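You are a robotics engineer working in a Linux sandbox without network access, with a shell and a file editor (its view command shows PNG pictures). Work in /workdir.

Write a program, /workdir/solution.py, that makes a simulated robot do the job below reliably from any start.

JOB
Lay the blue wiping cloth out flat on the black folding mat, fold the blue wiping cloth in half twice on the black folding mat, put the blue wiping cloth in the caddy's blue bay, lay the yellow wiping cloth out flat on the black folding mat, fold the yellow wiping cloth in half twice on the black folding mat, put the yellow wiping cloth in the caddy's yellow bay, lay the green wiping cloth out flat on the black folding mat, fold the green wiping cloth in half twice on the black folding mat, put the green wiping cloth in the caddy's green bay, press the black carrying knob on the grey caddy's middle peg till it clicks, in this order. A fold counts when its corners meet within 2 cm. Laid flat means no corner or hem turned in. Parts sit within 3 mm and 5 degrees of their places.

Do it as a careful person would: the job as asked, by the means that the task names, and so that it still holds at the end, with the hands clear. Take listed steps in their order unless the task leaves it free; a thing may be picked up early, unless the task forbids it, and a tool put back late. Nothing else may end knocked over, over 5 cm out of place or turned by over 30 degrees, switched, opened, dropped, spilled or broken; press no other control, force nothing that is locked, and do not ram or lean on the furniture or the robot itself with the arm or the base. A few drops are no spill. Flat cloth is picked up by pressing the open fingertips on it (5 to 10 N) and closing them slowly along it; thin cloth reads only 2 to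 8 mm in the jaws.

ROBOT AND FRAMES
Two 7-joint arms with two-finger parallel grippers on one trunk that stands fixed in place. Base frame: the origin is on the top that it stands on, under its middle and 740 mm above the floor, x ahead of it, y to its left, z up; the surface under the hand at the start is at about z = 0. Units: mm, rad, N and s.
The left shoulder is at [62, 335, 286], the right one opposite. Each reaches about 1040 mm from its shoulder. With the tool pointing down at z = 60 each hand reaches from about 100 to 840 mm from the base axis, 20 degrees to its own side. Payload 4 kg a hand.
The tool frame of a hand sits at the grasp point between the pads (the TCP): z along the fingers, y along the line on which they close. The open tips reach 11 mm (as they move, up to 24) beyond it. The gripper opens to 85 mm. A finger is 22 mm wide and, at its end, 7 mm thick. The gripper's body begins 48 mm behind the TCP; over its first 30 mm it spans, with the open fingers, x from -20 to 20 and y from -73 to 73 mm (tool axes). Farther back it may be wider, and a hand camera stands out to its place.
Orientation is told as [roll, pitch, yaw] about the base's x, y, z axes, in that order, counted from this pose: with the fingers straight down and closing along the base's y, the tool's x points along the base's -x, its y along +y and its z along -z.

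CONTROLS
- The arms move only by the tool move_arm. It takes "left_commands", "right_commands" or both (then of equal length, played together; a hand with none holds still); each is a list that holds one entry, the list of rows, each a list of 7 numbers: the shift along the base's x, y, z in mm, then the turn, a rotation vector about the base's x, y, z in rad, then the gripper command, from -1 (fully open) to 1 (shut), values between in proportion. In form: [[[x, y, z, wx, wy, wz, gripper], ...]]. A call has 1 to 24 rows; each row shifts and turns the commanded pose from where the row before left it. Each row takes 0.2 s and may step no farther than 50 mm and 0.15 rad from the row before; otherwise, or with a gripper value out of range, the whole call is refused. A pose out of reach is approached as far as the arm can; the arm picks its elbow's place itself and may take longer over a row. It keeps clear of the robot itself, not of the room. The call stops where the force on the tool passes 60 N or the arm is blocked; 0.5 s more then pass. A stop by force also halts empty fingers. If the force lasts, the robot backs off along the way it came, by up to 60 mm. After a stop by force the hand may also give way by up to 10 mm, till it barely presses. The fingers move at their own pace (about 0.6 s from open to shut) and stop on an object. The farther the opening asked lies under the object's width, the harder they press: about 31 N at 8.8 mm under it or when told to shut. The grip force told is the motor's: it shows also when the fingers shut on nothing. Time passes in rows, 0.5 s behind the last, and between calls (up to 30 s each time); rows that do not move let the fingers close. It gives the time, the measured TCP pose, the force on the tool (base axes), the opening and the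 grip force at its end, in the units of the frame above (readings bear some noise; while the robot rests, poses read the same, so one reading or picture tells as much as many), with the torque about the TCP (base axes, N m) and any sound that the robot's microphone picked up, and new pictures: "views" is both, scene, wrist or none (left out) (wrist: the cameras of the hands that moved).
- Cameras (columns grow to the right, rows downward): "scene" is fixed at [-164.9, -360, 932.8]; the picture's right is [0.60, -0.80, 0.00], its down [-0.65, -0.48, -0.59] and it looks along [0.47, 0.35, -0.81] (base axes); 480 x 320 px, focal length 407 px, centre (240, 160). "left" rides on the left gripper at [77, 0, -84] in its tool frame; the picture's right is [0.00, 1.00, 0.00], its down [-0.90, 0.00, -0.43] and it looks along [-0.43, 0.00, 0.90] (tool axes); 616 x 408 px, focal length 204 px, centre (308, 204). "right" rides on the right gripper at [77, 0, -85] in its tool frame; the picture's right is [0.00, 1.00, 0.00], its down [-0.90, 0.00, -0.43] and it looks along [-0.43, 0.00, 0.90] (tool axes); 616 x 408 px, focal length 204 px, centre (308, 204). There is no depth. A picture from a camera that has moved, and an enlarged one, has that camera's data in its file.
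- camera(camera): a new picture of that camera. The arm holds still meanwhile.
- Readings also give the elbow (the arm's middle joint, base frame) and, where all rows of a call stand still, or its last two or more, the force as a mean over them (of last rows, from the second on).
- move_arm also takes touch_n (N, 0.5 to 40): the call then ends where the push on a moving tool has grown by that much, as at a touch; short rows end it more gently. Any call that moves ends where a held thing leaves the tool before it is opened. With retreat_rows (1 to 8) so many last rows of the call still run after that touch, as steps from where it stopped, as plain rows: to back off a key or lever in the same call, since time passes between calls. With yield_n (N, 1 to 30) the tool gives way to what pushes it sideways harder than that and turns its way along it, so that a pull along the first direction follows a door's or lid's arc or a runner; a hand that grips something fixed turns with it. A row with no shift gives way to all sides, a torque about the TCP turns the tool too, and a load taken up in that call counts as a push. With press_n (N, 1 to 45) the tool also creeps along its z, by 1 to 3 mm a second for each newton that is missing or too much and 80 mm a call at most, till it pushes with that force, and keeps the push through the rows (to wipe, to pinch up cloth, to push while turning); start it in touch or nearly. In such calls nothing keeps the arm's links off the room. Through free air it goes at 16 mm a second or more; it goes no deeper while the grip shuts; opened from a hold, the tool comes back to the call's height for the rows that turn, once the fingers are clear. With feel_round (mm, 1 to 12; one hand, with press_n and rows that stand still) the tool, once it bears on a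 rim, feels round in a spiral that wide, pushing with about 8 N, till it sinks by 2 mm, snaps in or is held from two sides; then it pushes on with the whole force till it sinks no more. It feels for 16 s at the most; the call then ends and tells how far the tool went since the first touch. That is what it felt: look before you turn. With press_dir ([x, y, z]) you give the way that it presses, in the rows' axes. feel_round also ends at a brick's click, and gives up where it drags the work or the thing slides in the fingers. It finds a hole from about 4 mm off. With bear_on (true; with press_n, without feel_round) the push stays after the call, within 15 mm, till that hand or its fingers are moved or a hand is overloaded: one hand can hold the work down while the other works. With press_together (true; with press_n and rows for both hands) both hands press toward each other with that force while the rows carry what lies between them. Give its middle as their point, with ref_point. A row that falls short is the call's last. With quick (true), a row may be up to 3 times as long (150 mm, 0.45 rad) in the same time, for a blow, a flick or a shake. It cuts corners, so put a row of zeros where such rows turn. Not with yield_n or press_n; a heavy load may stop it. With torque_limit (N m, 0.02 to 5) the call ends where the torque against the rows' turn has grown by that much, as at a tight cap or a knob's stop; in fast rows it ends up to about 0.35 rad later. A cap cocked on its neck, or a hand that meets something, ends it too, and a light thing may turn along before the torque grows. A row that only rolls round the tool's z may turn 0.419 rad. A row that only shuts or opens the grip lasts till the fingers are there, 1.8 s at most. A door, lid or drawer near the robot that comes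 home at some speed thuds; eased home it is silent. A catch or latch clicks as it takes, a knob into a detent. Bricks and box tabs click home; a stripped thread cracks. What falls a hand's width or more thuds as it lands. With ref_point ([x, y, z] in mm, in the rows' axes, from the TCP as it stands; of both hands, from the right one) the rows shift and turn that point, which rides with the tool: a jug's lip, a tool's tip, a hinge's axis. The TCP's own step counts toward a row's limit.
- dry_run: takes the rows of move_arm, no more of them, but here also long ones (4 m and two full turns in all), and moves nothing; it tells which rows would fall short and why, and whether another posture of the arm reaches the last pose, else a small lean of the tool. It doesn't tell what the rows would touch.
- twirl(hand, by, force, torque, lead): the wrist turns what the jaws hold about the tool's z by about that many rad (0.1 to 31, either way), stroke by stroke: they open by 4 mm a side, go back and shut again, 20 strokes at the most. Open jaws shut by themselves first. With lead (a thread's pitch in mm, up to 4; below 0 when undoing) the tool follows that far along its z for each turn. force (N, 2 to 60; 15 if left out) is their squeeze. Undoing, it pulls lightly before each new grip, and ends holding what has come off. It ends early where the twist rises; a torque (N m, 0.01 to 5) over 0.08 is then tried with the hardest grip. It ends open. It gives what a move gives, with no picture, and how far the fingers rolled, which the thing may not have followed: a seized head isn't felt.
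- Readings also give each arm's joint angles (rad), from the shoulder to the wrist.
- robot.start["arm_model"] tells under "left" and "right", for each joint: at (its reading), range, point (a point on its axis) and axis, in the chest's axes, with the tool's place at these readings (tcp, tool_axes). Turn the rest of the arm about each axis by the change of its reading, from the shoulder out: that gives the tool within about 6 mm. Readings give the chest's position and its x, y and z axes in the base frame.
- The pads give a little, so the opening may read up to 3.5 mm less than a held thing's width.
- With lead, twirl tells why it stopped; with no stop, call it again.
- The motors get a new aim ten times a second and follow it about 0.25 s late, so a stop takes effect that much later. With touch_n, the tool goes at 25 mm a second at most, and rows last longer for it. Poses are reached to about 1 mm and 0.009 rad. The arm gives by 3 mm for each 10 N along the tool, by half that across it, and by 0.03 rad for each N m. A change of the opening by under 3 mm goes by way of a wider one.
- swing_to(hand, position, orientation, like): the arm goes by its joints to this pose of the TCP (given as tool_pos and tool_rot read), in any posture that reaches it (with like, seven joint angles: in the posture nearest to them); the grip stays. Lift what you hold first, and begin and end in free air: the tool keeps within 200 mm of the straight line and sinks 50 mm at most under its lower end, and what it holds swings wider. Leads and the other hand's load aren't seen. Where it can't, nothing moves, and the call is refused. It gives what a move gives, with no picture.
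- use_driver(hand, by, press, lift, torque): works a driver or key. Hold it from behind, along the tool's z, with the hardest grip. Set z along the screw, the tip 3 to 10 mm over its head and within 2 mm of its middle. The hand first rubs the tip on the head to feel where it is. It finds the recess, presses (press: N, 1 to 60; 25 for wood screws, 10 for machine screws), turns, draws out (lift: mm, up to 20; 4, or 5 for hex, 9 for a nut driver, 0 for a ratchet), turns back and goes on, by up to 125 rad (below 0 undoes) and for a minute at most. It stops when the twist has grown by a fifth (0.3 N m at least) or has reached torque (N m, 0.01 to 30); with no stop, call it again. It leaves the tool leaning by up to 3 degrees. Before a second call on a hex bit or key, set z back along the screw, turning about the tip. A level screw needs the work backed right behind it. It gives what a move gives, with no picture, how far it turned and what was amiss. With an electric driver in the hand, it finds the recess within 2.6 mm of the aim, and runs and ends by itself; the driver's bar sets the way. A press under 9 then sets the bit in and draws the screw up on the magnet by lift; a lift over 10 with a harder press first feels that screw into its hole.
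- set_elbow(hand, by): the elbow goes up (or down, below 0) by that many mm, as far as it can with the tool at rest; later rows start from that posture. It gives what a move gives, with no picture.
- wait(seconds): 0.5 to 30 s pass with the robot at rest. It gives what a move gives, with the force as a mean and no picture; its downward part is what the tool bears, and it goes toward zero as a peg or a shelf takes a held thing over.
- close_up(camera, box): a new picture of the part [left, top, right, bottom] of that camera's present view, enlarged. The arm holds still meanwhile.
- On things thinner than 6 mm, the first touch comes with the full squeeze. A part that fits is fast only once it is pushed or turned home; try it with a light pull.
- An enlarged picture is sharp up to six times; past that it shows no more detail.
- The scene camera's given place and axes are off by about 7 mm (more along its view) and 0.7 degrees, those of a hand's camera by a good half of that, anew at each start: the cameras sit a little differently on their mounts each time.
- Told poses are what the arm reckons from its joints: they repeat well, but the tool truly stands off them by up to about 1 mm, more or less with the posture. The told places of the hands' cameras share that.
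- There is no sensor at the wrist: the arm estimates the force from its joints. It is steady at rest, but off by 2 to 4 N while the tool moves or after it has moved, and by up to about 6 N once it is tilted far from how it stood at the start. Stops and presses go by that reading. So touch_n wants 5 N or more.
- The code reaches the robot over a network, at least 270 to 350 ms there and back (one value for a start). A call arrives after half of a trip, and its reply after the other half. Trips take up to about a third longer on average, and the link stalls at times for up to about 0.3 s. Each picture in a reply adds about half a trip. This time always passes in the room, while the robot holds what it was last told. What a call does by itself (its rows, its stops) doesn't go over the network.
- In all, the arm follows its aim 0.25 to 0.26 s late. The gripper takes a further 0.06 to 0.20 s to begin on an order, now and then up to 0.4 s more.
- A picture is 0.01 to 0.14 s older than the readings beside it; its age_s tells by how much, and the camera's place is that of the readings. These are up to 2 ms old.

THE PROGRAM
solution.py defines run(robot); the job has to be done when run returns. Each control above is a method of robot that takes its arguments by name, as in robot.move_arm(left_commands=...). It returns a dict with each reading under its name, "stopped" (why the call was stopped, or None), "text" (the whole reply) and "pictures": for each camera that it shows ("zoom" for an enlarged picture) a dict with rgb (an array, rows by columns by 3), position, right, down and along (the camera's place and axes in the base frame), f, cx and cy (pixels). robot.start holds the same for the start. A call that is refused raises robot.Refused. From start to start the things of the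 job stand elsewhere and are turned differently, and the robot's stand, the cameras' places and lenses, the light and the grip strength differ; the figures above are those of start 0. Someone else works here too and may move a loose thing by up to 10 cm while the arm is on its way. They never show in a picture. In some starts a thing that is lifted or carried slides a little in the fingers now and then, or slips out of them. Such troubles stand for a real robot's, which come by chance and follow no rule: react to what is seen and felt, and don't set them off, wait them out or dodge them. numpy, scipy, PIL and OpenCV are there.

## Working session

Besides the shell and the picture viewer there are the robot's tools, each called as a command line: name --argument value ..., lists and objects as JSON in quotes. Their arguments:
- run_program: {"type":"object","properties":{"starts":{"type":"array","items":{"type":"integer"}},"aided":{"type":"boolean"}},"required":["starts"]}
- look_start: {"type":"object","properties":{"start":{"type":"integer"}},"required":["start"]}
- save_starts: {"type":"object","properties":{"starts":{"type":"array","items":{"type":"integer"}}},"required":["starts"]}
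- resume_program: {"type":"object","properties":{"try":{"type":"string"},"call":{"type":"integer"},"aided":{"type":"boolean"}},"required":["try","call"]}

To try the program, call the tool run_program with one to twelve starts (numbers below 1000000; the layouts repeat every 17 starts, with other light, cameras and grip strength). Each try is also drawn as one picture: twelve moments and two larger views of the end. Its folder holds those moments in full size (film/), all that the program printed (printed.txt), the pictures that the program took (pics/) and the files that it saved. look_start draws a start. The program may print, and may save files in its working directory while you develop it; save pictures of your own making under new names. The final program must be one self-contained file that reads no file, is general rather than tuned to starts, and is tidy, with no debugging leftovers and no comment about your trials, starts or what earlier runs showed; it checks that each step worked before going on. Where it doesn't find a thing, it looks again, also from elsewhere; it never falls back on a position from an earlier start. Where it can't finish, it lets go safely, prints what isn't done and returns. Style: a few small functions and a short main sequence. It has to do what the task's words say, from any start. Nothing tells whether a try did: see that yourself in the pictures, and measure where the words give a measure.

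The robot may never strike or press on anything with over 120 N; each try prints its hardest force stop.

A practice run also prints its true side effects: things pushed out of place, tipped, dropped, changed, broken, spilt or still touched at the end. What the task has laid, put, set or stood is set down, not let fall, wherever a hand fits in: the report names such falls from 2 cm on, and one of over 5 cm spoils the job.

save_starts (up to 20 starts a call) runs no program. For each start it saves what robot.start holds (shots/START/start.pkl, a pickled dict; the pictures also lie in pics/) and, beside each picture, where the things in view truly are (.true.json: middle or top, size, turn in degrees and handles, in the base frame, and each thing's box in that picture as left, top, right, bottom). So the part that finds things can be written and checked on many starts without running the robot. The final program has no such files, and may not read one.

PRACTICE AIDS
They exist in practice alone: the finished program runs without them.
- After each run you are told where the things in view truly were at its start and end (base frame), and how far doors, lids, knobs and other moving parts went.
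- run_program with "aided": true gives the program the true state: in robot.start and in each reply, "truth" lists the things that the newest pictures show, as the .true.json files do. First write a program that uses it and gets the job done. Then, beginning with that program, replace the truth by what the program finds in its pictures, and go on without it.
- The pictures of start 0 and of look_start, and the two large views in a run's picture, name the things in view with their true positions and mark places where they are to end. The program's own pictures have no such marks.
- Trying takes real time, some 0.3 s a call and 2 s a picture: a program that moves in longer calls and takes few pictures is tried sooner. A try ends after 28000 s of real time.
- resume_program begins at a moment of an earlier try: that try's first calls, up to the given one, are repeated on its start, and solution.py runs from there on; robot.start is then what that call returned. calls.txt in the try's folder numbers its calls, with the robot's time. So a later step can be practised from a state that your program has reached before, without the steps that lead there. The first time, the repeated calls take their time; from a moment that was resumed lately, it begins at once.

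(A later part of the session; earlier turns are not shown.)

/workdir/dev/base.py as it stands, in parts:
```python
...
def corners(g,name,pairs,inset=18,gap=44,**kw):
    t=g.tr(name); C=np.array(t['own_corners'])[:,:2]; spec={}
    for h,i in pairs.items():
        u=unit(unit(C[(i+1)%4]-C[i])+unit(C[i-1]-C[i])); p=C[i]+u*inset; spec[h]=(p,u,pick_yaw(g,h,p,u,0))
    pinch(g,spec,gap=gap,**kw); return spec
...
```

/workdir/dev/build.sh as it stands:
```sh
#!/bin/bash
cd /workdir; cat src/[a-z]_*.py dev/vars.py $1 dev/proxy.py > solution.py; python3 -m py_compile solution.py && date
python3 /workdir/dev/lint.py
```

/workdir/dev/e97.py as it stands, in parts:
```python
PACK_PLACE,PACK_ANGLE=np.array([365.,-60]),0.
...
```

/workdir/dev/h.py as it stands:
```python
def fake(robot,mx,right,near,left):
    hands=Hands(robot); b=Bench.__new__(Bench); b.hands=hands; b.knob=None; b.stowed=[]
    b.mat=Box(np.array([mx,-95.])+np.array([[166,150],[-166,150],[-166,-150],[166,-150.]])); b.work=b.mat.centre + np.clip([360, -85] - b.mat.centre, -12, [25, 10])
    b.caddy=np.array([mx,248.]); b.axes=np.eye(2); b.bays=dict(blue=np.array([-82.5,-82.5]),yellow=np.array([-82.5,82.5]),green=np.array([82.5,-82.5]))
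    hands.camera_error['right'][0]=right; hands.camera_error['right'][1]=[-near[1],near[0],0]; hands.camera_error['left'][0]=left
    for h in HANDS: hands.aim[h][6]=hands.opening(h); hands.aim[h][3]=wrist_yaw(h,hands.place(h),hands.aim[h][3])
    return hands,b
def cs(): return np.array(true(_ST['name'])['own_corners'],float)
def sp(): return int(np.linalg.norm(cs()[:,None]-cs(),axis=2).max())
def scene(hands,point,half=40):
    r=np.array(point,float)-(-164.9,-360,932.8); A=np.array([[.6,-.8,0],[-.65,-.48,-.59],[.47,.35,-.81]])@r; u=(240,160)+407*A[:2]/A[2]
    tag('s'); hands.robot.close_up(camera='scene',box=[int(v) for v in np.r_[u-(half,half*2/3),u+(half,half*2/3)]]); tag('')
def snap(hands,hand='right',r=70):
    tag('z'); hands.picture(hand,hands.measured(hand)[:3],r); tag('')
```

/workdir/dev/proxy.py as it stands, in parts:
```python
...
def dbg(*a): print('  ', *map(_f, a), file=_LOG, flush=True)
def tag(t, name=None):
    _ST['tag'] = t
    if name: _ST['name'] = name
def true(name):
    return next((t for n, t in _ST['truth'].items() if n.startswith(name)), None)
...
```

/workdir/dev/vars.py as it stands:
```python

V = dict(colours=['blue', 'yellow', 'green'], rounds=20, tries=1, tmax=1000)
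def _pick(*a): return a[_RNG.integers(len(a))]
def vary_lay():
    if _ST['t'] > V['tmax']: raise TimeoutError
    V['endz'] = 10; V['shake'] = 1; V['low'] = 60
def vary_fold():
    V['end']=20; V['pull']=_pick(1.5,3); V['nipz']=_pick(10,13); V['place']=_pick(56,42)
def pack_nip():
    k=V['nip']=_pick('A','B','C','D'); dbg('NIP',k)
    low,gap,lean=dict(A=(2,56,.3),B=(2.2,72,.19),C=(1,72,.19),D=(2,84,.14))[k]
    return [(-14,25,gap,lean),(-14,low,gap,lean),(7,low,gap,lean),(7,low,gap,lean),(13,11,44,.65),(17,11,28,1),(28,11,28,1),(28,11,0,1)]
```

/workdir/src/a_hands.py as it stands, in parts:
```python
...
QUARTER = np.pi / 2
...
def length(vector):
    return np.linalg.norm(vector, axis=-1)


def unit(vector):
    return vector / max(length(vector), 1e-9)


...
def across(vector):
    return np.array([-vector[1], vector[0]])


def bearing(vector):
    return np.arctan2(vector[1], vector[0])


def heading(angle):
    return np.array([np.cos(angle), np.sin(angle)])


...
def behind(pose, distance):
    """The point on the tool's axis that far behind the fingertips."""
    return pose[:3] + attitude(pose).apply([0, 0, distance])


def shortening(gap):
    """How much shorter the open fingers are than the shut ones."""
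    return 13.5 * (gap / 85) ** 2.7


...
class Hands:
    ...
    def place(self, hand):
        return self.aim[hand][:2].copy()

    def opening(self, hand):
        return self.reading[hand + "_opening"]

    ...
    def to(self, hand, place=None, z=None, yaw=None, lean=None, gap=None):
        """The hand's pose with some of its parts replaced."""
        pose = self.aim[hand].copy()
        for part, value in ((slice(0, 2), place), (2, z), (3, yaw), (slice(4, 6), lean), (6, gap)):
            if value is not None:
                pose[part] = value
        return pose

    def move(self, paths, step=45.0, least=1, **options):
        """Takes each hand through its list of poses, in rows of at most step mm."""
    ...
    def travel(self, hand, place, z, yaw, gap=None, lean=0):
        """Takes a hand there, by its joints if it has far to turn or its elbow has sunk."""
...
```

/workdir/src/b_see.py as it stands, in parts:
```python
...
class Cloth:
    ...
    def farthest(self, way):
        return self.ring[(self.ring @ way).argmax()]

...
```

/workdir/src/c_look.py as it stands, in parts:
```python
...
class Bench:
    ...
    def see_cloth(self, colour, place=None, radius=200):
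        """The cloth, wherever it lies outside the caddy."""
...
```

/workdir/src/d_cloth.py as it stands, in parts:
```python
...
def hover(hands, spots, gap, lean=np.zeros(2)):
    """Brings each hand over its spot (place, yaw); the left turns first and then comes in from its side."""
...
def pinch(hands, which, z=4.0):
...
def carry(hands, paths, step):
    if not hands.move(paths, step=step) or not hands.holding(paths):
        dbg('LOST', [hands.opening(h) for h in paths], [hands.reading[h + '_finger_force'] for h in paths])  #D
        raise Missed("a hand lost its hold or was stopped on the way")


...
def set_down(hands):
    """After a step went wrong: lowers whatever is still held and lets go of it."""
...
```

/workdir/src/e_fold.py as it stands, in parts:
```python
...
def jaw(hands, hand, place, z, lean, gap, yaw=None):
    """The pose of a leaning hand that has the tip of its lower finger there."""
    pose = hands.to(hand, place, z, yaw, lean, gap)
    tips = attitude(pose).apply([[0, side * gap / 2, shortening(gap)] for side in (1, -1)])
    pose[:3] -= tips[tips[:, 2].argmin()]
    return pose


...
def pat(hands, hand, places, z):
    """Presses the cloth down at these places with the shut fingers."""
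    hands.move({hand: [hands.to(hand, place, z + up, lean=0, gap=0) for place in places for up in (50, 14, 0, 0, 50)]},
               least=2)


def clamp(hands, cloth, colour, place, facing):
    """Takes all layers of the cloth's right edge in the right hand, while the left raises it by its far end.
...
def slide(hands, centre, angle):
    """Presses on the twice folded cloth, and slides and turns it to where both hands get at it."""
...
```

```bash
cd /workdir
cat > dev/e99.py <<'E'
def squeeze_k(hands,pack,inset):
    side,along=pack.box.axes; d=unit(side-along); place=pack.farthest(d)-inset*d
    hands.travel("right", np.array([420.0, -400.0]), 170, PACK_ANGLE - np.pi)
    hover(hands,{"left":(place,bearing(-d))},2*inset+42)
    pinch(hands,["left"],2)
def lay(hands,centre,axes,angle,off,along):
    sideways,way=axes; out=[]
    carry(hands, {"right": [hands.to("right", hands.place("right") + ahead * along, z, lean=lean * along)
                            for ahead, z, lean in ((25, 60, 0.75), (60, 120, 0.6), (80, 190, 0.45))]}, 15)
    def over_bay(course, gap):
        return {"right": [hands.to("right", centre - off * sideways + ahead * way, z, angle - np.pi, lean * way, gap) for ahead, z, lean in course]}
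    carry(hands, over_bay([(110, 190, 0.45), (110, 130, 0.45)], 0), 20); out+=['up',sp()]
    carry(hands, over_bay([(100, 95, 0.5), (60, 70, 0.6), (10, 50, 0.65), (-30, 32, 0.6), (-39, 12, 0.45)], 0), 12)
    hands.move(over_bay([(-39, 13, 0.45), (-50, 22, 0.2), (-56, 45, 0), (-56, 110, 0)], 20), least=3); out+=['go',sp()]
    pat(hands, "right", [centre - 50 * way + aside * sideways for aside in (-22, -46)], 9)
    return out+['pat',sp(),np.array(true('blue')['centre'][:2])-centre,int(true('blue')['top_z'])]
def ready(hands,bench):
    for _ in range(3):
        tag('p'); pack=bench.see_cloth('blue',PACK_PLACE,130); tag('')
        if length(pack.box.centre-PACK_PLACE)<22 and abs(pack.box.angle-PACK_ANGLE)<.18: break
        slide(hands,pack.box.centre,(pack.box.angle + 0.3) % QUARTER - 0.3)
    return pack
_sc=see_corner
def see_corner(hands,*a):
    snap(hands); return _sc(hands,*a)
def _run(robot):
    hands,bench=fake(robot,310,[7.1,-2.3,0],[1,2],[0,-2.4,-6.3])
    for inset in (12,19):
        pack=ready(hands,bench); out=['RES',inset,sp()]
        try:
            squeeze_k(hands,pack,inset); out+=['sq',hands.opening('left'),sp()]; scene(hands,np.r_[pack.box.centre,10])
            clamp(hands,pack,'blue',32,-1); out+=['c',hands.opening('right'),sp()]; snap(hands)
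            hands.travel("left", np.array([470.0, 280.0]), 300, 2.5)
            out+=lay(hands,PACK_PLACE,np.array([heading(.5),across(heading(.5))]),.5,17,pack.box.axes[1])
        except Missed as e: out+=[str(e)]; set_down(hands)
        dbg(*out)
    tag('p'); pack=bench.see_cloth('blue',PACK_PLACE,130); tag('')
E
cat > dev/zs.py <<'E'
import cv2,numpy as np,glob,sys
ims=[]
for f in sorted(glob.glob(f'runs/{sys.argv[1]}*/c*_[zps].jpg')):
    im=cv2.imread(f); h,w=im.shape[:2]
    if f[-5]=='z': im=im[:int(h*.9),int(w*.1):int(w*.65)]; im=cv2.rotate(im,cv2.ROTATE_90_CLOCKWISE)
    elif f[-5]=='p': im=im[int(h*.1):int(h*.9),int(w*.15):int(w*.85)]
    ims.append(cv2.resize(np.uint8(255*(im/255.)**.6),(330,250),interpolation=cv2.INTER_CUBIC))
ims+=[ims[0]*0]*(-len(ims)%4); cv2.imwrite('v/a.png',np.vstack([np.hstack(ims[i:i+4]) for i in range(0,len(ims),4)]))
E
dev/build.sh "dev/h.py dev/e99.py"
```

```text
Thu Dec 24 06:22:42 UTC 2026
```

resume_program --try "096_start31" --call 107 --aided true

```text
start 31: the program ran to its end; ended at 437 s after 47 calls; force stops 0; side effects: wc blue is still touched; picture: runs/099_start31/film.png
truly, at the start (base frame, mm): blue wiping cloth middle [319.0, -78.0, 17.0], its own corners [[386.0, 1.0, 3.0], [354.0, -95.0, 3.0], [305.0, -214.0, 31.0], [276.0, -33.0, 3.0]], 40% lying open; black folding mat top [310.0, -95.0, 2.0], turned -90.0 degrees; caddy's blue bay top [228.0, 165.0, 4.0], turned -90.0 degrees; yellow wiping cloth middle [195.0, -398.0, 15.0], its own corners [[142.0, -400.0, 20.0], [166.0, -466.0, 1.0], [321.0, -356.0, 1.0], [161.0, -288.0, 2.0]], 39% lying open; caddy's yellow bay top [228.0, 330.0, 4.0], turned -90.0 degrees; green wiping cloth middle [449.0, -397.0, 16.0],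 its own corners [[330.0, -329.0, 1.0], [484.0, -328.0, 1.0], [545.0, -393.0, 1.0], [457.0, -519.0, 7.0]], 41% lying open; caddy's green bay top [393.0, 165.0, 4.0], turned -90.0 degrees; black carrying knob middle [490.0, 304.0, 26.0], turned -108.0 degrees; swab box middle [620.0, -70.0, 23.0], turned -91.0 degrees; glove box middle [620.0, 140.0, 30.0], turned -93.0 degrees; hairnet box middle [620.0, -460.0, 35.0], turned -87.0 degrees; hand paste tin middle [620.0, -260.0, 30.0], turned -90.0 degrees; grey caddy middle [310.0, 248.0, 27.0], turned -90.0 degrees
truly, at the end (base frame, mm): blue wiping cloth middle [319.0, -60.0, 56.0], its own corners [[331.0, -94.0, 89.0], [309.0, -104.0, 61.0], [339.0, -111.0, 48.0], [286.0, -100.0, 3.0]], 15% lying open; black folding mat top [310.0, -95.0, 2.0], turned -90.0 degrees; caddy's blue bay top [228.0, 165.0, 4.0], turned -90.0 degrees; yellow wiping cloth middle [195.0, -398.0, 15.0], its own corners [[142.0, -400.0, 20.0], [166.0, -466.0, 1.0], [321.0, -356.0, 1.0], [161.0, -288.0, 2.0]], 39% lying open; caddy's yellow bay top [228.0, 330.0, 4.0], turned -90.0 degrees; green wiping cloth middle [449.0, -397.0, 16.0], its own corners [[330.0, -329.0, 1.0], [484.0, -328.0, 1.0], [545.0, -393.0, 1.0], [457.0, -519.0, 7.0]], 41% lying open; caddy's green bay top [393.0, 165.0, 4.0], turned -90.0 degrees; black carrying knob middle [490.0, 304.0, 26.0], turned -108.0 degrees; swab box middle [620.0, -70.0, 23.0], turned -91.0 degrees; hand paste tin middle [620.0, -260.0, 30.0], turned -90.0 degrees; grey caddy middle [310.0, 248.0, 27.0], turned -90.0 degrees; glove box middle [620.0, 140.0, 30.0], turned -93.0 degrees; hairnet box middle [620.0, -460.0, 35.0], turned -87.0 degrees
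g), hands.aim["right"][3]
                  ~~~~~~~~~~^^^^^^^^^^^^^^^^^^^^^^^^^^^^^^^^^^^^^^
  File "solution.py", line 1295, in see_corner
    snap(hands); return _sc(hands,*a)
                        ~~~^^^^^^^^^^
  File "solution.py", line 950, in see_corner
    raise Failed(f"a corner of the {colour} cloth is not where it was")
<run_path>.Failed: a corner of the blue cloth is not where it was
```

```bash
cd /workdir; grep -h "RES\|Error" runs/099*/log.txt; python3 dev/zs.py 099
```

```text
   RES 12 18 sq 3.50 25 c 2.40 50 up 149 go 75 pat 77 [22,-13] 40
```

View /workdir/v/a.png

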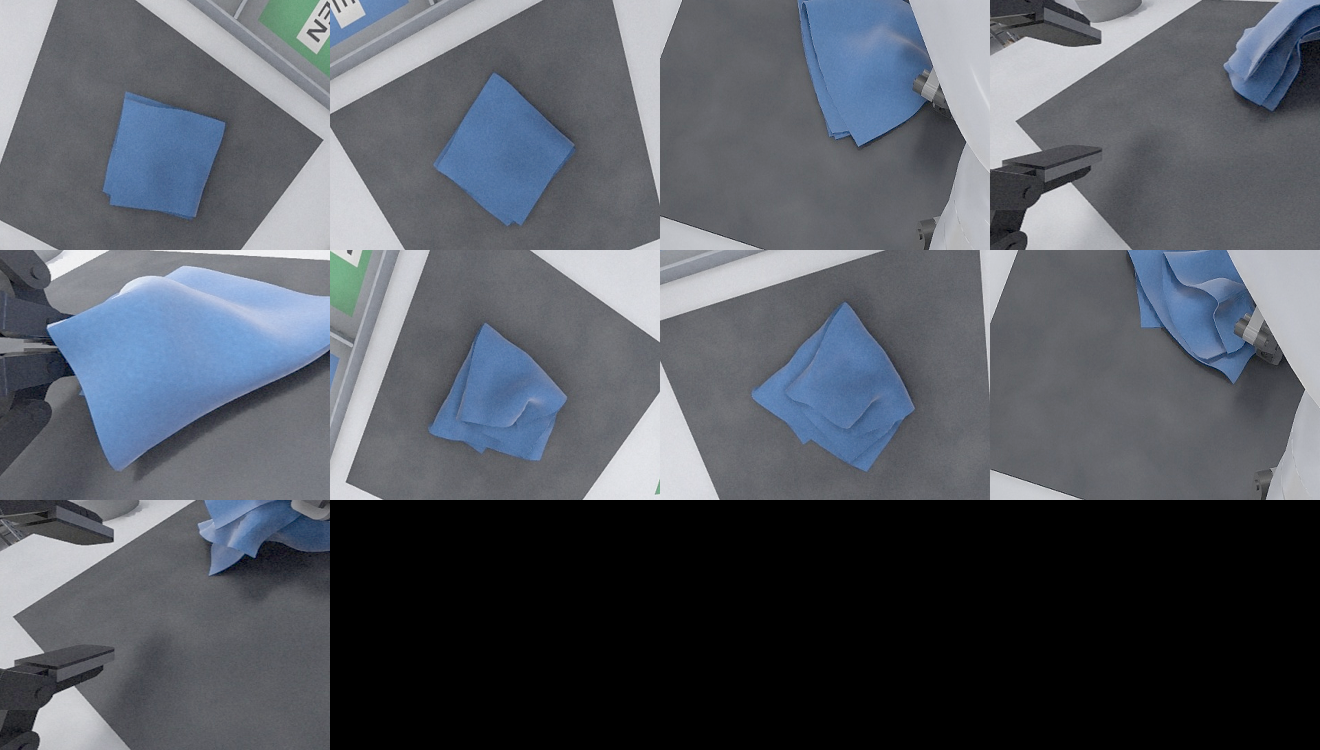

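```bash
cd /workdir; cat > dev/e100.py <<'E'
PACK_PLACE,PACK_ANGLE=np.array([355.,-55]),.7
def beak(hands,pack,angle,inset=26,close=48,tilt=.35,deep=30,lean0=.95):
    d=heading(angle+1.25*np.pi); corner=pack.box.centre+88*d; out=[]
    hands.travel("right", corner+140*d, 150, bearing(d)-QUARTER, 44)
    hands.travel("left", corner-inset*d, 90, bearing(d), 85)
    def left(gap,z):
        pose=hands.to("left",corner-inset*d,z,lean=tilt*d,gap=gap); pose[:3]=behind(pose,-shortening(gap)); return pose
    z=2+11*np.sin(tilt)
    hands.move({"left": [left(85,h) for h in (60, 25, z)]}, step=35, least=2)
    hands.move({"left": [left(g,z) for g in [85,85,85,85,*np.linspace(85,close,7),close,close]]},press_n=6,bear_on=True,press_dir=[0,0,-1])
    place=corner-deep*d; lean=-lean0*d
    hands.move({"right":[jaw(hands,"right",corner+25*d,z,lean,44) for z in (50,9)]},step=30)
    snap(hands); out+=['arch',sp(),cs()[:,2],(cs()[:,:2]-corner)@d]
    hands.move({"right":[jaw(hands,"right",place,9,lean,44)]},step=8)
    snap(hands)
    hands.move({"right":[jaw(hands,"right",place,10,lean,g) for g in (30,15,0,0)],"left":[left(g,z+1) for g in (close,70,85,85)]},least=2)
    snap(hands)
    hands.move({"left":[hands.to("left",hands.place("left")-a*d,z,lean=l*d) for a,z,l in ((25,50,tilt),(100,160,0))]})
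    return out+['c',hands.opening('right'),sp()],-d
def lay(hands,centre,way):
    out=[]
    carry(hands, {"right": [hands.to("right", hands.place("right") + ahead * way, z, lean=lean * way)
                            for ahead, z, lean in ((25, 70, 0.75), (60, 140, 0.6), (80, 210, 0.45))]}, 15)
    def over_bay(course, gap):
        return {"right": [hands.to("right", centre + ahead * way, z, None, lean * way, gap) for ahead, z, lean in course]}
    carry(hands, over_bay([(110, 210, 0.45), (110, 170, 0.45)], 0), 20); out+=['up',sp()]; snap(hands)
    carry(hands, over_bay([(100, 125, 0.5), (50, 90, 0.6), (-5, 60, 0.65), (-45, 35, 0.6), (-56, 12, 0.45)], 0), 12)
    hands.move(over_bay([(-56, 13, 0.45), (-67, 22, 0.2), (-73, 45, 0), (-73, 110, 0)], 20), least=3); out+=['go',sp()]
    pat(hands, "right", [centre - 68 * way], 9)
    return out+['pat',sp(),np.array(true('blue')['centre'][:2])-centre,int(true('blue')['top_z'])]
def ready(hands,bench):
    for _ in range(3):
        tag('p'); pack=bench.see_cloth('blue',PACK_PLACE,130); tag(''); angle=(pack.box.angle + 0.3) % QUARTER - 0.3
        if length(pack.box.centre-PACK_PLACE)<22 and abs(angle-PACK_ANGLE)<.18: break
        slide(hands,pack.box.centre,angle)
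    return pack,angle
def _run(robot):
    hands,bench=fake(robot,310,[7.1,-2.3,0],[1,2],[0,-2.4,-6.3])
    for kw in [dict()]:
        pack,angle=ready(hands,bench); out=['RES',sp()]
        try:
            o,way=beak(hands,pack,angle,**kw); out+=o
            hands.travel("left", np.array([470.0, 280.0]), 300, 3.5)
            out+=lay(hands,PACK_PLACE,way)
        except Missed as e: out+=[str(e)]; set_down(hands)
        dbg(*out)
    tag('p'); pack=bench.see_cloth('blue',PACK_PLACE,130); tag('')
E
dev/build.sh "dev/h.py dev/e100.py"
```

```text
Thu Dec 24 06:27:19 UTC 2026
LINT args beak 1312
```

resume_program --try "096_start31" --call 107 --aided true

```text
start 31: the program ran to its end; ended at 391 s after 23 calls; force stops 0; side effects: wc blue is still touched; picture: runs/100_start31/film.png
truly, at the start (base frame, mm): blue wiping cloth middle [319.0, -78.0, 17.0], its own corners [[386.0, 1.0, 3.0], [354.0, -95.0, 3.0], [305.0, -214.0, 31.0], [276.0, -33.0, 3.0]], 40% lying open; black folding mat top [310.0, -95.0, 2.0], turned -90.0 degrees; caddy's blue bay top [228.0, 165.0, 4.0], turned -90.0 degrees; yellow wiping cloth middle [195.0, -398.0, 15.0], its own corners [[142.0, -400.0, 20.0], [166.0, -466.0, 1.0], [321.0, -356.0, 1.0], [161.0, -288.0, 2.0]], 39% lying open; caddy's yellow bay top [228.0, 330.0, 4.0], turned -90.0 degrees; green wiping cloth middle [449.0, -397.0, 16.0], its own corners [[330.0, -329.0, 1.0], [484.0, -328.0, 1.0], [545.0, -393.0, 1.0], [457.0, -519.0, 7.0]], 41% lying open; caddy's green bay top [393.0, 165.0, 4.0], turned -90.0 degrees; black carrying knob middle [490.0, 304.0, 26.0], turned -108.0 degrees; swab box middle [620.0, -70.0, 23.0], turned -91.0 degrees; glove box middle [620.0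, 140.0, 30.0], turned -93.0 degrees; hairnet box middle [620.0, -460.0, 35.0], turned -87.0 degrees; hand paste tin middle [620.0, -260.0, 30.0], turned -90.0 degrees; grey caddy middle [310.0, 248.0, 27.0], turned -90.0 degrees
truly, at the end (base frame, mm): blue wiping cloth middle [354.0, -51.0, 5.0], its own corners [[348.0, -126.0, 23.0], [346.0, -111.0, 6.0], [348.0, -133.0, 3.0], [345.0, -132.0, 3.0]], 27% lying open; black folding mat top [310.0, -95.0, 2.0], turned -90.0 degrees; caddy's blue bay top [228.0, 165.0, 4.0], turned -90.0 degrees; yellow wiping cloth middle [195.0, -398.0, 15.0], its own corners [[142.0, -400.0, 20.0], [166.0, -466.0, 1.0], [321.0, -356.0, 1.0], [161.0, -288.0, 2.0]], 39% lying open; caddy's yellow bay top [228.0, 330.0, 4.0], turned -90.0 degrees; green wiping cloth middle [449.0, -397.0, 16.0], its own corners [[330.0, -329.0, 1.0], [484.0, -328.0, 1.0], [545.0, -393.0, 1.0], [457.0, -519.0, 7.0]], 41% lying open; caddy's green bay top [393.0, 165.0, 4.0], turned -90.0 degrees; black carrying knob middle [490.0, 304.0, 26.0], turned -108.0 degrees; swab box middle [620.0, -70.0, 23.0], turned -91.0 degrees; hand paste tin middle [620.0, -260.0, 30.0], turned -90.0 degrees; grey caddy middle [310.0, 248.0, 27.0], turned -90.0 degrees; glove box middle [620.0, 140.0, 30.0], turned -93.0 degrees; hairnet box middle [620.0, -460.0, 35.0], turned -87.0 degrees
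se 30)
    ~~~~~~~~~^^^^^^^^^^^^^^^^^^^^^^^^^^^^^^^^^^^^^^^^^^^^^^^^^^^^^^^^^^^^^^^^^^^^^^^^^^^
  File "solution.py", line 173, in move
    raise (Failed if self.stops < 4 else Stuck)(f"a move was stopped: {self.reading['stopped']}")
<run_path>.Failed: a move was stopped: stopped in row 5 (left hand): the arm was blocked (upper arm on something outside); the commanded pose is now the measured one
```

```bash
cd /workdir; grep -h "RES\|Error" runs/100*/log.txt; python3 dev/zs.py 100
```

```text
(no output)
```

View /workdir/v/a.png

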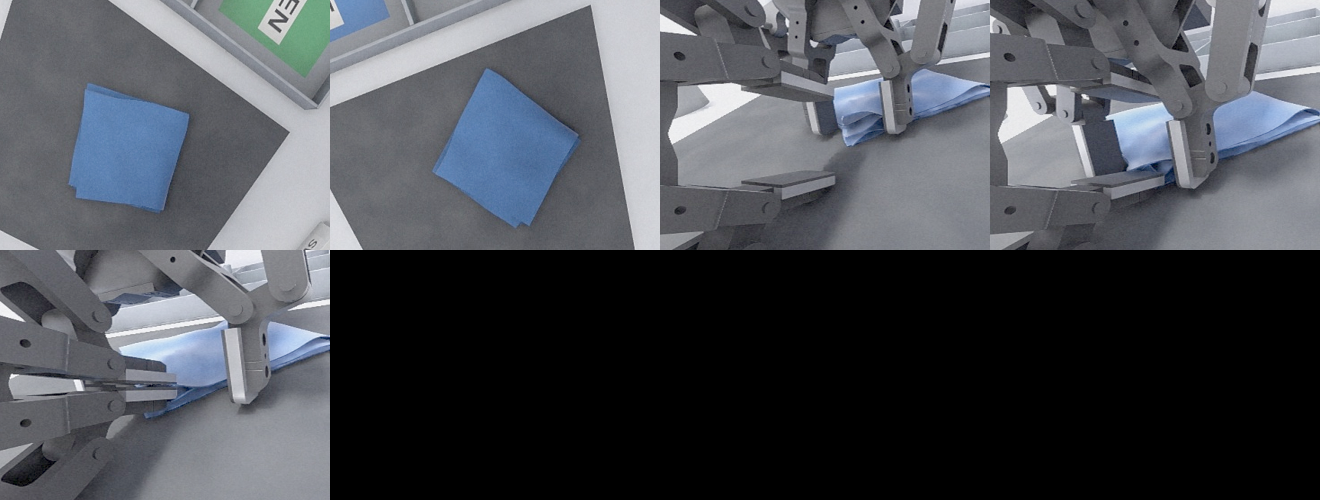

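```bash
cd /workdir
cat dev/t10.py | head -30; python3 dev/t10.py 091 | cut -c1-150; sed -n '/^def nip/,/^def check_stowed/p' src_bak_0505/e_fold.py
```

```text
import glob,re,sys,numpy as np
def sp3(c): return np.linalg.norm(c[:,None]-c[None],axis=2).max()
def halves(c,top):
    d=c[top].mean(0)-c[~top].mean(0); return f'({d[0]:.0f},{d[1]:.0f})'
for d in sorted(glob.glob(f'runs/{sys.argv[1]}*')):
    k=0; out=''
    for l in open(d+'/log.txt'):
        if l[0]=='#': n=int(l.split()[0][1:])
        if 'ACT fold' in l: k=1; out=d.split('start')[1]+f' #{n}'; f=0
        if not k: continue
        w=l.split() or ['']
        if 'FOLDED' in l:
            f+=1
            if f==2: out+=f' {w[1]} {w[2]}'
        if w and w[0] in('GRIP','CLAMP'): out+=f' {w[0][0].lower()}{float(w[1]):.1f}'
        if 'TRUTH' in l and 'knob' in l.split()[1]: continue
        if 'TRUTH' in l: c=np.array(eval(w[3]),float)
        if 'TRUTH' in l and ' folded ' in l:
            D=np.sort(np.linalg.norm(c[:,None]-c[None],axis=2),1)
            if f==1: top=c[:,1]<c[:,1].mean()
            out+=f' {w[1][0]} f1={D[:,1].max():.0f}' if f==1 else f' #{n} f2={sp3(c):.0f}{halves(c,top)}'
        if 'ACT stow' in l: out+=' | '+','.join(w[2:]); f=3
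        if f==3 and 'PINCHED' in l: out+=' o'+w[1][1:4]
        if f==3 and 'TRUTH' in l and w[2] in('pinch','clamp','up','laid'): out+=f' {w[2][0]}={sp3(c):.0f}'
        if 'TRUTH' in l and ' bay ' in l: out+=f' BAY {w[9]}/{sp3(c):.0f} op{w[5]} z{w[7]}'
        if w[0] in('NIP','STAGGER','OVER'): out+=' '+w[0][:2].lower()+(w[1] if w[0]=='NIP' else str([round(v) for v in eval(w[1])]).replace(' ',''))
        if 'RES bay' in l: out+=' '+w[2]
        if 'STOWED' in l: out+=f' {w[1]} {w[2]} '+str([round(v) for v in eval(w[3])]).replace(' ',''); k=2
        if 'FAILED' in l: out+=' !'+l.strip()[-22:]
        if (k==2 and l[0]=='#') or '_see' in l: print(out); k=0
34 #148 b f1=15 g2.4 c2.0 [128,132] 0.94 #190 f2=23(8,1) |  g1.6 c2.4 c=21 u=29 l=20 BAY 17/20 op0.27 z24 [131,128] 0.94 [8,-3]
34 #255 y f1=6 g2.0 c2.0 [128,130] 0.97 #297 f2=10(0,-2) |  g0.0 g2.4 c2.4 c=14 u=20 l=10 BAY 8/10 op0.25 z27 [140,130] 0.92 [6,-3]
34 #375 g f1=6 g1.6 c2.0 [129,126] 0.96 #417 f2=9(-5,-4) |  g1.6 c2.4 c=14 u=22 l=22 BAY 14/23 op0.23 z29 [149,128] 0.92 [-13,-2] ! lie folded in its 
34 #502 g f1=7 g2.0 c2.0 [128,126] 0.96 #544 f2=6(0,-2) |  g2.0 c2.4 c=8 u=16 l=20 BAY 17/20 op0.22 z38 [149,135] 0.88 [-14,-5] ! lie folded in its ba
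35 #144 b f1=8 g2.0 c2.0 [132,128] 0.96 #186 f2=17(-2,-6) |  g2.0 c2.3 c=18 u=40 l=20 BAY 14/19 op0.28 z19 [124,130] 0.95 [-1,-1]
35 #284 y f1=10 g2.0 c2.0 [127,129] 0.97 #326 f2=16(0,-2) |  g0.0 g2.3 c2.0 c=26 u=83 l=84 BAY 85/85 op0.28 z36 [144,154] 0.80 [9,11] ! lie folded in 
37 #99 b f1=7 g1.9 c1.9 [132,128] 0.96 #157 f2=15(-8,0) |  g1.9 c3.0 c=15 u=26 l=13 BAY 9/13 op0.27 z17 [125,129] 0.95 [2,1]
37 #267 y f1=7 g1.9 c2.2 [131,127] 0.97 #317 f2=8(-3,4) |  g1.9 c3.0 c=8 u=14 l=7 BAY 6/7 op0.27 z16 [125,129] 0.96 [-2,0]
37 #407 g f1=8 g1.9 c1.9 [129,132] 0.93 #449 f2=18(-0,8) |  g2.2 c3.0 c=20 u=21 l=21 BAY 11/19 op0.25 z25 [133,128] 0.91 [-7,5]
38 #77 b f1=8 g2.1 c2.1 [129,127] 0.96 #119 f2=10(-0,-2) |  g0.0 g1.6 c2.3 c=18 u=33 l=22 BAY 22/22 op0.28 z28 [131,138] 0.90 [6,6]
38 #221 y f1=5 g2.1 c2.1 [130,128] 0.96 #263 f2=10(4,1) |  g2.1 c2.3 c=11 u=22 l=15 BAY 13/15 op0.27 z21 [129,135] 0.92 [-4,-9]
38 #402 g f1=6 g2.1 c2.1 [126,128] 0.95 #444 f2=12(0,-0) |  g0.0 g2.1 c2.3 c=13 u=48 l=18 BAY 10/16 op0.26 z17 [135,126] 0.93 [-7,-3]
39 #106 b f1=18 g2.0 c2.0 [131,130] 0.95 #147 f2=12(5,4) |  g2.0 c2.8 c=11 u=44 l=59 BAY 59/59 op0.25 z28 [128,135] 0.90 [4,-7]
39 #201 y f1=7 g2.0 c2.0 [129,127] 0.96 #243 f2=9(-1,-4) |  g0.0 g0.0 g2.0 c2.4 c=13 u=19 l=11 !s now the measured one o2] u=153
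39 #341 y f1=13 g2.4 c2.0 [128,130] 0.96 #383 f2=13(5,-0) |  g2.0 c2.0 c=41 u=123 l=91 BAY 92/92 op0.26 z51 [159,144] 0.75 [-9,9] ! lie folded in its 
39 #471 y f1=13 g2.0 c2.0 [130,129] 0.96 #514 f2=14(-2,-9) |  g1.6 c2.4 c=16 u=29 l=16 !s now the measured one o1.6 u=147
42 #79 b f1=18 g2.0 c2.0 [130,128] 0.95 #121 f2=15(-6,-9) |  g0.0 g2.0 c2.5 c=16 u=25 l=20 BAY 19/19 op0.28 z20 [131,131] 0.94 [0,-6]
42 #309 y f1=13 g2.0 c2.0 [128,133] 0.94 #351 f2=30(-8,-10) |  g2.0 c2.8 c=30 u=41 l=30 BAY 28/30 op0.25 z28 [134,126] 0.94 [-6,-3]
42 #417 g f1=5 g2.0 c2.0 [128,126] 0.96 #459 f2=7(3,1) |  g0.0 g1.7 c2.5 c=27 u=33 l=53 BAY 58/58 op0.28 z25 [144,122] 0.91 [-4,-1] ! lie folded in it
43 #103 b f1=7 g2.0 c2.0 [131,128] 0.96 #145 f2=9(-4,2) |  g2.0 c2.3 c=8 u=22 l=9 BAY 7/9 op0.27 z16 [128,129] 0.94 [1,2]
43 #201 y f1=16 g2.0 c2.0 [128,128] 0.99 #243 f2=15(-6,-4) |  g1.6 c2.3 c=15 u=18 l=15 BAY 14/15 op0.27 z21 [126,136] 0.95 [-3,7]
43 #316 g f1=9 g2.0 c2.0 [131,129] 0.96 #358 f2=11(-7,0) |  g2.0 c2.3 c=14 u=35 l=33 BAY 32/33 op0.26 z18 [127,126] 0.95 [3,1]
44 #97 b f1=10 g2.0 c2.0 [129,130] 0.97 #139 f2=8(-2,-1) |  g2.0 c2.4 c=13 u=40 l=10 BAY 7/9 op0.27 z15 [123,128] 0.97 [-2,-1]
44 #205 y f1=10 g2.0 c2.0 [132,127] 0.95 #247 f2=15(2,-4) |  g2.0 c2.4 c=15 u=21 l=17 BAY 9/16 op0.27 z20 [126,127] 0.97 [0,4]
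44 #334 g f1=12 g2.4 c2.0 [127,125] 0.97 #376 f2=22(-4,-8) |  g2.0 c2.8 c=24 u=41 l=41 BAY 40/41 op0.27 z23 [142,127] 0.91 [-11,-5] ! lie folded in it
46 #82 b f1=5 g1.9 c1.9 [132,128] 0.96 #124 f2=7(-1,4) |  g1.9 c2.4 c=8 u=12 l=6 BAY 6/6 op0.26 z20 [125,128] 0.97 [1,0]
46 #188 y f1=9 g1.9 c1.9 [130,129] 0.96 #230 f2=9(1,2) |  g2.4 c2.7 c=9 u=17 l=6 BAY 5/6 op0.26 z15 [125,131] 0.96 [0,-7]
46 #317 g f1=7 g1.9 c1.9 [128,128] 0.97 #359 f2=8(-2,0) |  g1.9 c2.4 c=12 u=32 l=48 BAY 47/47 op0.26 z25 [139,124] 0.95 [-12,3] ! lie folded in its ba
46 #518 g f1=28 g1.9 c1.9 [130,127] 0.95 #560 f2=27(-3,15) |  g2.4 c2.4 c=26 u=32 l=29 BAY 28/30 op0.25 z30 [141,125] 0.92 [-12,1] ! lie folded in its
48 #133 b f1=12 g2.0 c2.0 [130,129] 0.96 #176 f2=19(-4,-4) |  g2.5 c2.5 c=20 u=26 l=17 BAY 12/17 op0.26 z21 [125,131] 0.96 [-2,-4]
48 #252 y f1=6 g2.0 c2.0 [132,130] 0.96 #294 f2=13(4,7) |  g2.0 c2.5 c=11 u=21 l=12 BAY 11/12 op0.26 z17 [128,127] 0.95 [-2,-2]
48 #388 g f1=6 g2.0 c2.5 [129,128] 0.95 #430 f2=10(-0,1) |  g2.5 c2.8 c=12 u=37 l=44 BAY 37/44 op0.24 z33 [146,129] 0.91 [-11,2] ! lie folded in its b
49 #88 b f1=12 g2.2 c2.2 [130,128] 0.95 #130 f2=27(-8,-11) |  g2.5 c3.2 c=27 u=35 l=32 BAY 32/32 op0.26 z22 [127,129] 0.94 [5,-5]
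49 #198 y f1=11 g2.2 c2.5 [129,133] 0.95 #240 f2=17(3,1) |  g2.2 c2.5 c=21 u=28 l=21 BAY 20/21 op0.28 z25 [128,137] 0.94 [1,4]
49 #394 g f1=9 g2.2 c2.2 [128,128] 0.95 #436 f2=9(2,8) |  g2.9 c2.5 c=8 u=9 l=6 BAY 4/6 op0.26 z15 [125,123] 0.95 [1,1]
def nip(hands, hand, edge, inward, tilt):
    """Scoops up a folded edge with one finger and shuts the other on it; tilting keeps thick layers from shearing."""
    hover(hands, {hand: (edge, closing_yaw(hand, edge, inward))}, 30, 0.3 * inward)
    for deeper, height in ((0, 10), (5, 9), (10, 8), (15, 7)):
        course = ((-12, 25, 30, 0), (-12, 3.6, 30, 0), (3, 3.6, 30, 0), (3, 3.6, 30, 0), (9, height, 26, 0.5),
                  (12, height + 1, 22, 1), (14, height, 0, 1), (14, height, 0, 1))
        hands.move({hand: [jaw(hands, hand, edge + (ahead + deeper) * inward, z, (0.3 + part * tilt) * inward, gap)
                           for ahead, z, gap, part in course]}, least=3)
        dbg('GRIP', hands.opening(hand)); tr('grip')  #D
        if hands.holding([hand]):
            return
        let_go(hands, [hand], 30)
    raise Missed("the fingers did not get the fold")


def pat(hands, hand, places, z):
    """Presses the cloth down at these places with the shut fingers."""
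    hands.move({hand: [hands.to(hand, place, z + up, lean=0, gap=0) for place in places for up in (50, 14, 0, 0, 50)]},
               least=2)


def clamp(hands, hand, cloth, colour, side, along, entry, place):
    """Takes all layers of the cloth's right edge, which the other hand raises by its far end.

    The lower finger goes in under it, and slides along to its place; both are measured from the near end."""
    other = HANDS[hand == "left"]
    nipped, corner, lean = hands.place(other), cloth.farthest(-side - along) + 8 * side, 0.75 * along
    carry(hands, {other: [hands.to(other, nipped - 12 * side + 10 * along, 70, lean=-0.6 * side - 0.25 * along)]}, 15)
    hands.travel(hand, corner + 45 * side - 30 * along, 70, bearing(side), 60, lean)
    corner, yaw = see_corner(hands, hand, colour, corner, -side - along), hands.aim[hand][3]
    entry, place = (corner + offset * side + 22 * along for offset in (entry, place))
    hands.move({hand: [jaw(hands, hand, entry - 40 * along, 11, lean, 60, yaw - 0.35 * SIGN[hand])]}, step=20)
    hands.move({hand: [jaw(hands, hand, entry, 11, lean, 60), jaw(hands, hand, place, 11, lean, 60, yaw)]}, step=8)
    tag('z'); hands.picture(hand, hands.measured(hand)[:3], 70) if V.get('pics') else 0; tag(''); tr('in')  #D
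    hands.move({hand: [jaw(hands, hand, place, 11, lean, gap) for gap in (45, 30, 15, 0, 0)],
                other: [hands.to(other, nipped + (8 - 0.3 * z) * side + 8 * along, z) for z in (55, 42, 30, 20, 15)]},
               least=2)
    let_go(hands, [other], 30)
    hands.move({other: [hands.to(other, nipped + 80 * side + 80 * along, 160, lean=0)]})
    tag('z'); hands.picture(hand, hands.measured(hand)[:3], 70) if V.get('pics') else 0; tag('')  #D
    dbg('CLAMP', hands.opening(hand), hands.place(hand)); tr('clamp')  #D
    if not hands.holding([hand]):
        raise Missed("the fingers did not get round the layers")


def fold_again(hands, strip, colour):
    """Takes the strip's right end over onto its left end, corner on corner."""
    side, along = strip.box.axes
    nip(hands, "left", strip.nearest(strip.farthest(side - along) + 22 * along), -side, 0)
    clamp(hands, "right", strip, colour, side, along, 56, 24)
    hands.travel("left", np.array([560.0, 280.0]), 200, QUARTER)
    carry(hands, {"right": [hands.to("right", hands.place("right") + ahead * along, z, lean=lean * along)
                            for ahead, z, lean in ((20, 55, 0.75), (72, 85, 0.5), (122, 80, 0.2), (168, 58, -0.2))]}, 15)
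    end = see_corner(hands, "right", colour, strip.farthest(along - side), along - side) + 32 * side - 18 * along
    carry(hands, {"right": [hands.to("right", end - back * along, z, lean=lean * along)
                            for back, z, lean in ((30, 55, -0.2), (0, 14, -0.5))]}, 15)
    dbg('END', end); tr('end')  #D
    hands.move({"right": [hands.to("right", end + ahead * along, z, gap=20)
                          for ahead, z in ((0, 14), (25, 25), (40, 100))]}, least=3)
    tr('end')  #D
    pat(hands, "right", [end + 12 * along + aside * side for aside in (0, -22)], 7)


def stow(hands, bench, pack, colour, label):
    """Takes the folded cloth by both its far folds and draws it over a wall into its bay, which keeps the layers taut."""
    side, along = pack.box.axes
    way, sideways = label.axes if bench.bays[colour][0] > 0 else label.axes[::-1]
    dbg('ACT stow')  #D
    hands.travel("left", pack.centre + 100 * side + 240 * along, 150, bearing(-along))
    nip(hands, "right", pack.farthest(side - along), unit(along - side), 0.6)
    clamp(hands, "left", pack, colour, -along, -side, 66, 58)
    carry(hands, {"left": [hands.to("left", hands.place("left") - back * side, z, lean=-lean * side)
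                           for back, z, lean in ((25, 60, 0.75), (60, 120, 0.6), (80, 175, 0.4))]}, 15)
    park(hands, "right")
    middle = label.centre + 6 * way
    yaw = wrist_yaw("left", middle, label.angle - QUARTER * (1 + round(way[1])))
    course = [hands.to("left", middle + ahead * way, z, yaw, lean * way) for ahead, z, lean in
              ((104, 175, 0.7), (104, 135, 0.7), (50, 105, 0.7), (10, 72, 0.7), (-22, 36, 0.65), (-36, 12, 0.45))]
    carry(hands, {"left": course[:2]}, 20)
    tr('up')  #D
    carry(hands, {"left": course[2:]}, 12)
    let_go(hands, ["left"], 20)
    tr('laid')  #D
    pat(hands, "left", [middle - 54 * way, label.centre + 48 * (way + sideways)], 9)


def check_stowed(hands, colour, label):
```

```bash
cd /workdir; cat > dev/t30.py <<'E'
import glob,sys,numpy as np
for d in sorted(glob.glob(f'runs/{sys.argv[1]}*')):
    st=0
    for l in open(d+'/log.txt'):
        if l[0]=='#': n=int(l.split()[0][1:])
        w=l.split() or ['']
        if 'ACT fold' in l: st=0; f=0
        if 'TRUTH' in l and ' folded ' in l:
            c=np.array(eval(w[3]),float); f+=1
            if f==1:
                top=c[:,1]<c[:,1].mean(); z=c[:,2]; T=np.flatnonzero(top); B=np.flatnonzero(~top)
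                order=[T[z[T].argmin()],T[z[T].argmax()] if z[T].ptp()>0 else T[1],B[z[B].argmax()],B[z[B].argmin()] if z[B].ptp()>0 else B[1]] if 0 else [*T[np.argsort(z[T])],*B[np.argsort(-z[B])]]
        if 'ACT stow' in l: st=1; out=d[-2:]+f' #{n}'
        if st and 'TRUTH' in l and w[2] in('clamp','up','laid'):
            c=np.array(eval(w[3]),float)[order]; col=w[1][0]
            way=np.array([-1,0.]) if w[2]=='clamp' else np.array([1,0.]) if col=='g' else np.array([0,1.])
            A=np.array([[*way,0],[-way[1],way[0],0],[0,0,1]]); r=(c-np.median(c,0))@A.T
            out+=f' {w[2][0]}'+' '.join(f'{a:.0f},{b:.0f}'+(f',{z:.0f}' if w[2]=='up' else '') for a,b,z in r).join('[]')
            if w[2]=='laid':
                if np.linalg.norm(c[:,None]-c,axis=2).max()>19.5: print(col,out,n)
                st=0
E
python3 dev/t30.py 091
```

```text
b 34 #190 c[-5,8 1,-8 8,2 -1,-2] u[16,-2,14 -9,2,-1 6,-2,1 -6,4,-3] l[-2,6 -4,-11 2,0 2,0] 207
g 34 #417 c[6,5 2,0 -8,0 -2,-6] u[-7,-4,-6 -7,1,-4 10,-1,8 7,5,4] l[-2,-8 -1,-0 1,0 4,4] 435
g 34 #544 c[4,4 0,-1 -2,0 -0,0] u[-6,-1,-4 -4,-3,-4 5,1,6 4,3,4] l[-12,-6 -4,0 4,-0 4,2] 562
b 35 #186 c[4,8 0,2 -0,-4 -4,-2] u[12,4,6 6,0,4 -6,-6,-4 -28,-0,-4] l[2,8 -2,0 -0,-6 0,-0] 203
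y 35 #326 c[-3,-1 -5,15 4,-6 3,1] u[10,-4,6 5,70,-34 -5,-4,-4 -15,4,4] l[-6,-9 36,63 2,-14 -2,9] 348
g 37 #449 c[4,0 -6,-14 2,4 -2,0] u[-12,-2,-4 -4,12,2 6,-6,-2 4,2,4] l[-2,4 -4,4 2,-6 2,-4] 467
b 38 #119 c[-7,4 -10,-2 7,-2 8,2] u[17,-1,12 5,-11,12 -5,2,-14 -6,1,-12] l[-8,1 -12,-7 8,1 8,-1] 140
b 39 #147 c[-2,-4 1,0 3,4 -1,-0] u[6,-5,4 6,-2,4 -6,2,-4 -36,3,-4] l[-0,-4 4,0 0,-0 -2,56] 165
y 39 #383 c[1,5 24,26 -1,-5 -2,-6] u[-18,42,-23 -26,52,-23 18,-42,23 24,-48,28] l[19,38 4,44 -4,-38 -4,-47] 402
b 42 #121 c[2,2 4,6 -2,-6 -6,-2] u[14,-4,2 -0,4,-4 0,-10,0 -10,4,-0] l[2,-2 2,2 -4,-14 -2,4] 141
y 42 #351 c[2,19 -2,-1 -8,-9 6,1] u[15,18,-2 6,-0,2 -20,-2,6 -6,0,-6] l[4,22 -6,-0 -2,-6 2,0] 369
g 42 #459 c[-14,0 -11,-2 11,-0 13,2] u[-13,-16,6 -9,-1,11 11,2,-6 9,1,-11] l[-14,-44 -12,4 12,-0 14,0] 479
g 43 #358 c[8,2 3,-2 -4,-4 -3,4] u[-20,-2,-8 0,-0,-6 0,8,6 11,0,10] l[3,-26 2,3 -5,6 -2,-3] 375
g 44 #376 c[2,14 -6,2 4,-2 -2,-6] u[-28,-12,-2 -4,-0,6 4,0,-3 8,8,2] l[-16,-30 -8,-0 10,0 8,4] 394
g 46 #359 c[7,5 1,-2 -1,-3 -3,2] u[-5,-13,-10 1,-2,-2 -1,2,2 16,3,8] l[-4,-44 1,0 2,4 -1,-0] 376
g 46 #560 c[-2,-4 2,-1 3,1 -12,19] u[-8,0,-1 -8,-0,0 8,6,0 14,-14,17] l[-2,8 2,-8 8,8 -4,-16] 578
g 48 #430 c[7,0 0,-2 0,0 -2,-0] u[-16,-3,-6 -6,-5,-3 6,3,3 16,10,9] l[-30,-8 -4,-4 4,6 5,4] 448
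b 49 #130 c[8,20 -0,0 -8,-2 0,-0] u[22,3,5 4,-8,3 -10,12,-3 -4,-3,-3] l[9,9 0,-9 -3,22 0,-10] 148
y 49 #240 c[-10,-3 -6,12 6,3 6,-3] u[2,-9,10 2,9,11 -2,0,-10 -8,0,-13] l[-12,-7 -7,10 7,1 8,-1] 259
```

```bash
cd /workdir; cat dev/proxy.py | head -50 | cut -c1-220; grep -h "^#" runs/100*/log.txt | cut -c1-230 | tail -14
```

```text
# ---- dev logging
import pickle as _pk, time as _tm, re as _re, traceback as _tb
_LOG = open('log.txt', 'w'); _REC = []; _ST = dict(n=0, tag='', name='blue', truth={}, t=0)
def _f(v):
    if isinstance(v, (np.ndarray, list, tuple)) and len(v) and not isinstance(v[0], (str, dict)):
        try: return str(np.round(np.asarray(v, float), 2 if np.abs(v).max() < 8 else 0).tolist()).replace('.0,', ',').replace('.0]', ']').replace(' ', '')
        except Exception: return str(v)
    return f'{v:.2f}' if isinstance(v, (float, np.floating)) else str(v)
def dbg(*a): print('  ', *map(_f, a), file=_LOG, flush=True)
def tag(t, name=None):
    _ST['tag'] = t
    if name: _ST['name'] = name
def true(name):
    return next((t for n, t in _ST['truth'].items() if n.startswith(name)), None)
def tr(label):
    t = true(_ST['name'])
    if t and 'own_corners' in t:
        c = np.array(t['own_corners']); sp = max(np.linalg.norm(a - b) for a in c[:, :2] for b in c[:, :2])
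        dbg('TRUTH', _ST['name'], label, c, 'open', t['lies_open'], 'top', int(t['top_z']), 'spread', int(sp), 'c', t['centre'], 't', int(_ST['t']))
    elif t: dbg('TRUTH', label, {k: v for k, v in t.items() if k not in ('box', 'size', 'name')})
class _Proxy:
    def __init__(s, robot):
        s.r = robot; s.start = robot.start; s.Refused = robot.Refused; s.t0 = _tm.time()
        _ST['truth'].update({t['name']: t for t in robot.start.get('truth') or []})
    def __getattr__(s, name):
        def call(**kw):
            _ST['n'] += 1; n = _ST['n']
            try: r = getattr(s.r, name)(**kw)
            except s.r.Refused as e:
                print(f'#{n} {name} REFUSED', str(e)[:300], file=_LOG, flush=True); raise
            _ST['truth'].update({t['name']: t for t in r.get('truth') or []}); _ST['t'] = r.get('t', _ST['t'])
            r2 = dict(r); r2['pictures'] = {}
            for c, pic in (r.get('pictures') or {}).items():
                cv2.imwrite(f"c{n:03d}_{_ST['tag']}.jpg", pic['rgb'][:, :, ::-1], [1, 95]); r2['pictures'][c] = {k: v for k, v in pic.items() if k != 'rgb'}
            _REC.append((n, _ST['tag'], r2))
            hs = [h for h in ('left', 'right') if h + '_commands' in kw or kw.get('hand') == h]
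            line = f"#{n} [{_tm.time() - s.t0:.0f}] t={_ST['t']} {name[:5]} {_ST['tag']} " + ' '.join(
                f"{h[0]}={_f(r[h + '_tool_pos'])} y{r[h + '_tool_rot'][2]:.1f} F{_f([int(x) for x in r[h + '_contact_force']])} o={r[h + '_opening']}/{r[h + '_finger_force']} e{_f(r[h + '_elbow'][:2])}" for h in hs)
            print(line, file=_LOG)
            for l in r['text'].split('\n'):
                if l.strip() and not _re.match(r'(left|right)_|t:|chest|taken|.*joints allow|.*has an f|stops so far|hardest press|.*changed by as much', l): print('   TEXT', l[:260], file=_LOG)
            _LOG.flush()
            return r
        return call
_run = globals().get('_run', run)
def run(robot):
    global _RNG
    _RNG = np.random.default_rng(int(abs(sum(robot.start['left_tool_pos']) * 10 + sum(robot.start['right_tool_pos']) * 1000)))
#10 [26] t=353.0 swing  r=[333,-281,175] y3.0 F[1,0,0] o=70.0/0.0 e[117,-349]
#11 [27] t=354.6 move_  r=[333,-281,173] y3.1 F[1,-1,0] o=44.1/0.0 e[118,-349]
#12 [35] t=367.9 swing  l=[348,-116,174] y-1.7 F[0,0,0] o=29.7/0.1 e[171,105]
#13 [36] t=369.5 move_  l=[348,-116,114] y-1.7 F[0,0,2] o=85.0/0.0 e[184,82]
#14 [38] t=372.0 move_  l=[349,-112,16] y-1.7 F[0,0,3] o=85.0/0.1 e[288,133]
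#15 [45] t=375.5 move_  l=[349,-110,26] y-1.7 F[-1,-1,6] o=46.5/0.9 e[282,137]
#16 [54] t=378.6 move_  r=[343,-171,39] y3.0 F[0,-2,2] o=44.1/0.0 e[278,-668]
#17 [55] t=378.6 close z 
#18 [63] t=382.0 move_  r=[350,-118,40] y3.0 F[0,-5,0] o=43.8/0.1 e[325,-647]
#19 [65] t=382.0 close z 
#20 [74] t=385.2 move_  l=[348,-112,16] y-1.7 F[0,1,4] o=85.0/0.1 e[282,128] r=[346,-131,25] y3.0 F[1,-1,5] o=1.8/31.9 e[317,-655]
#21 [75] t=385.2 close z 
#22 [82] t=387.9 move_  l=[357,-20,182] y-1.7 F[0,0,0] o=85.0/0.2 e[165,165]
#23 [89] t=390.8 move_  l=[450,225,304] y-2.6 F[-1,-1,2] o=85.0/0.1 e[185,382]
```

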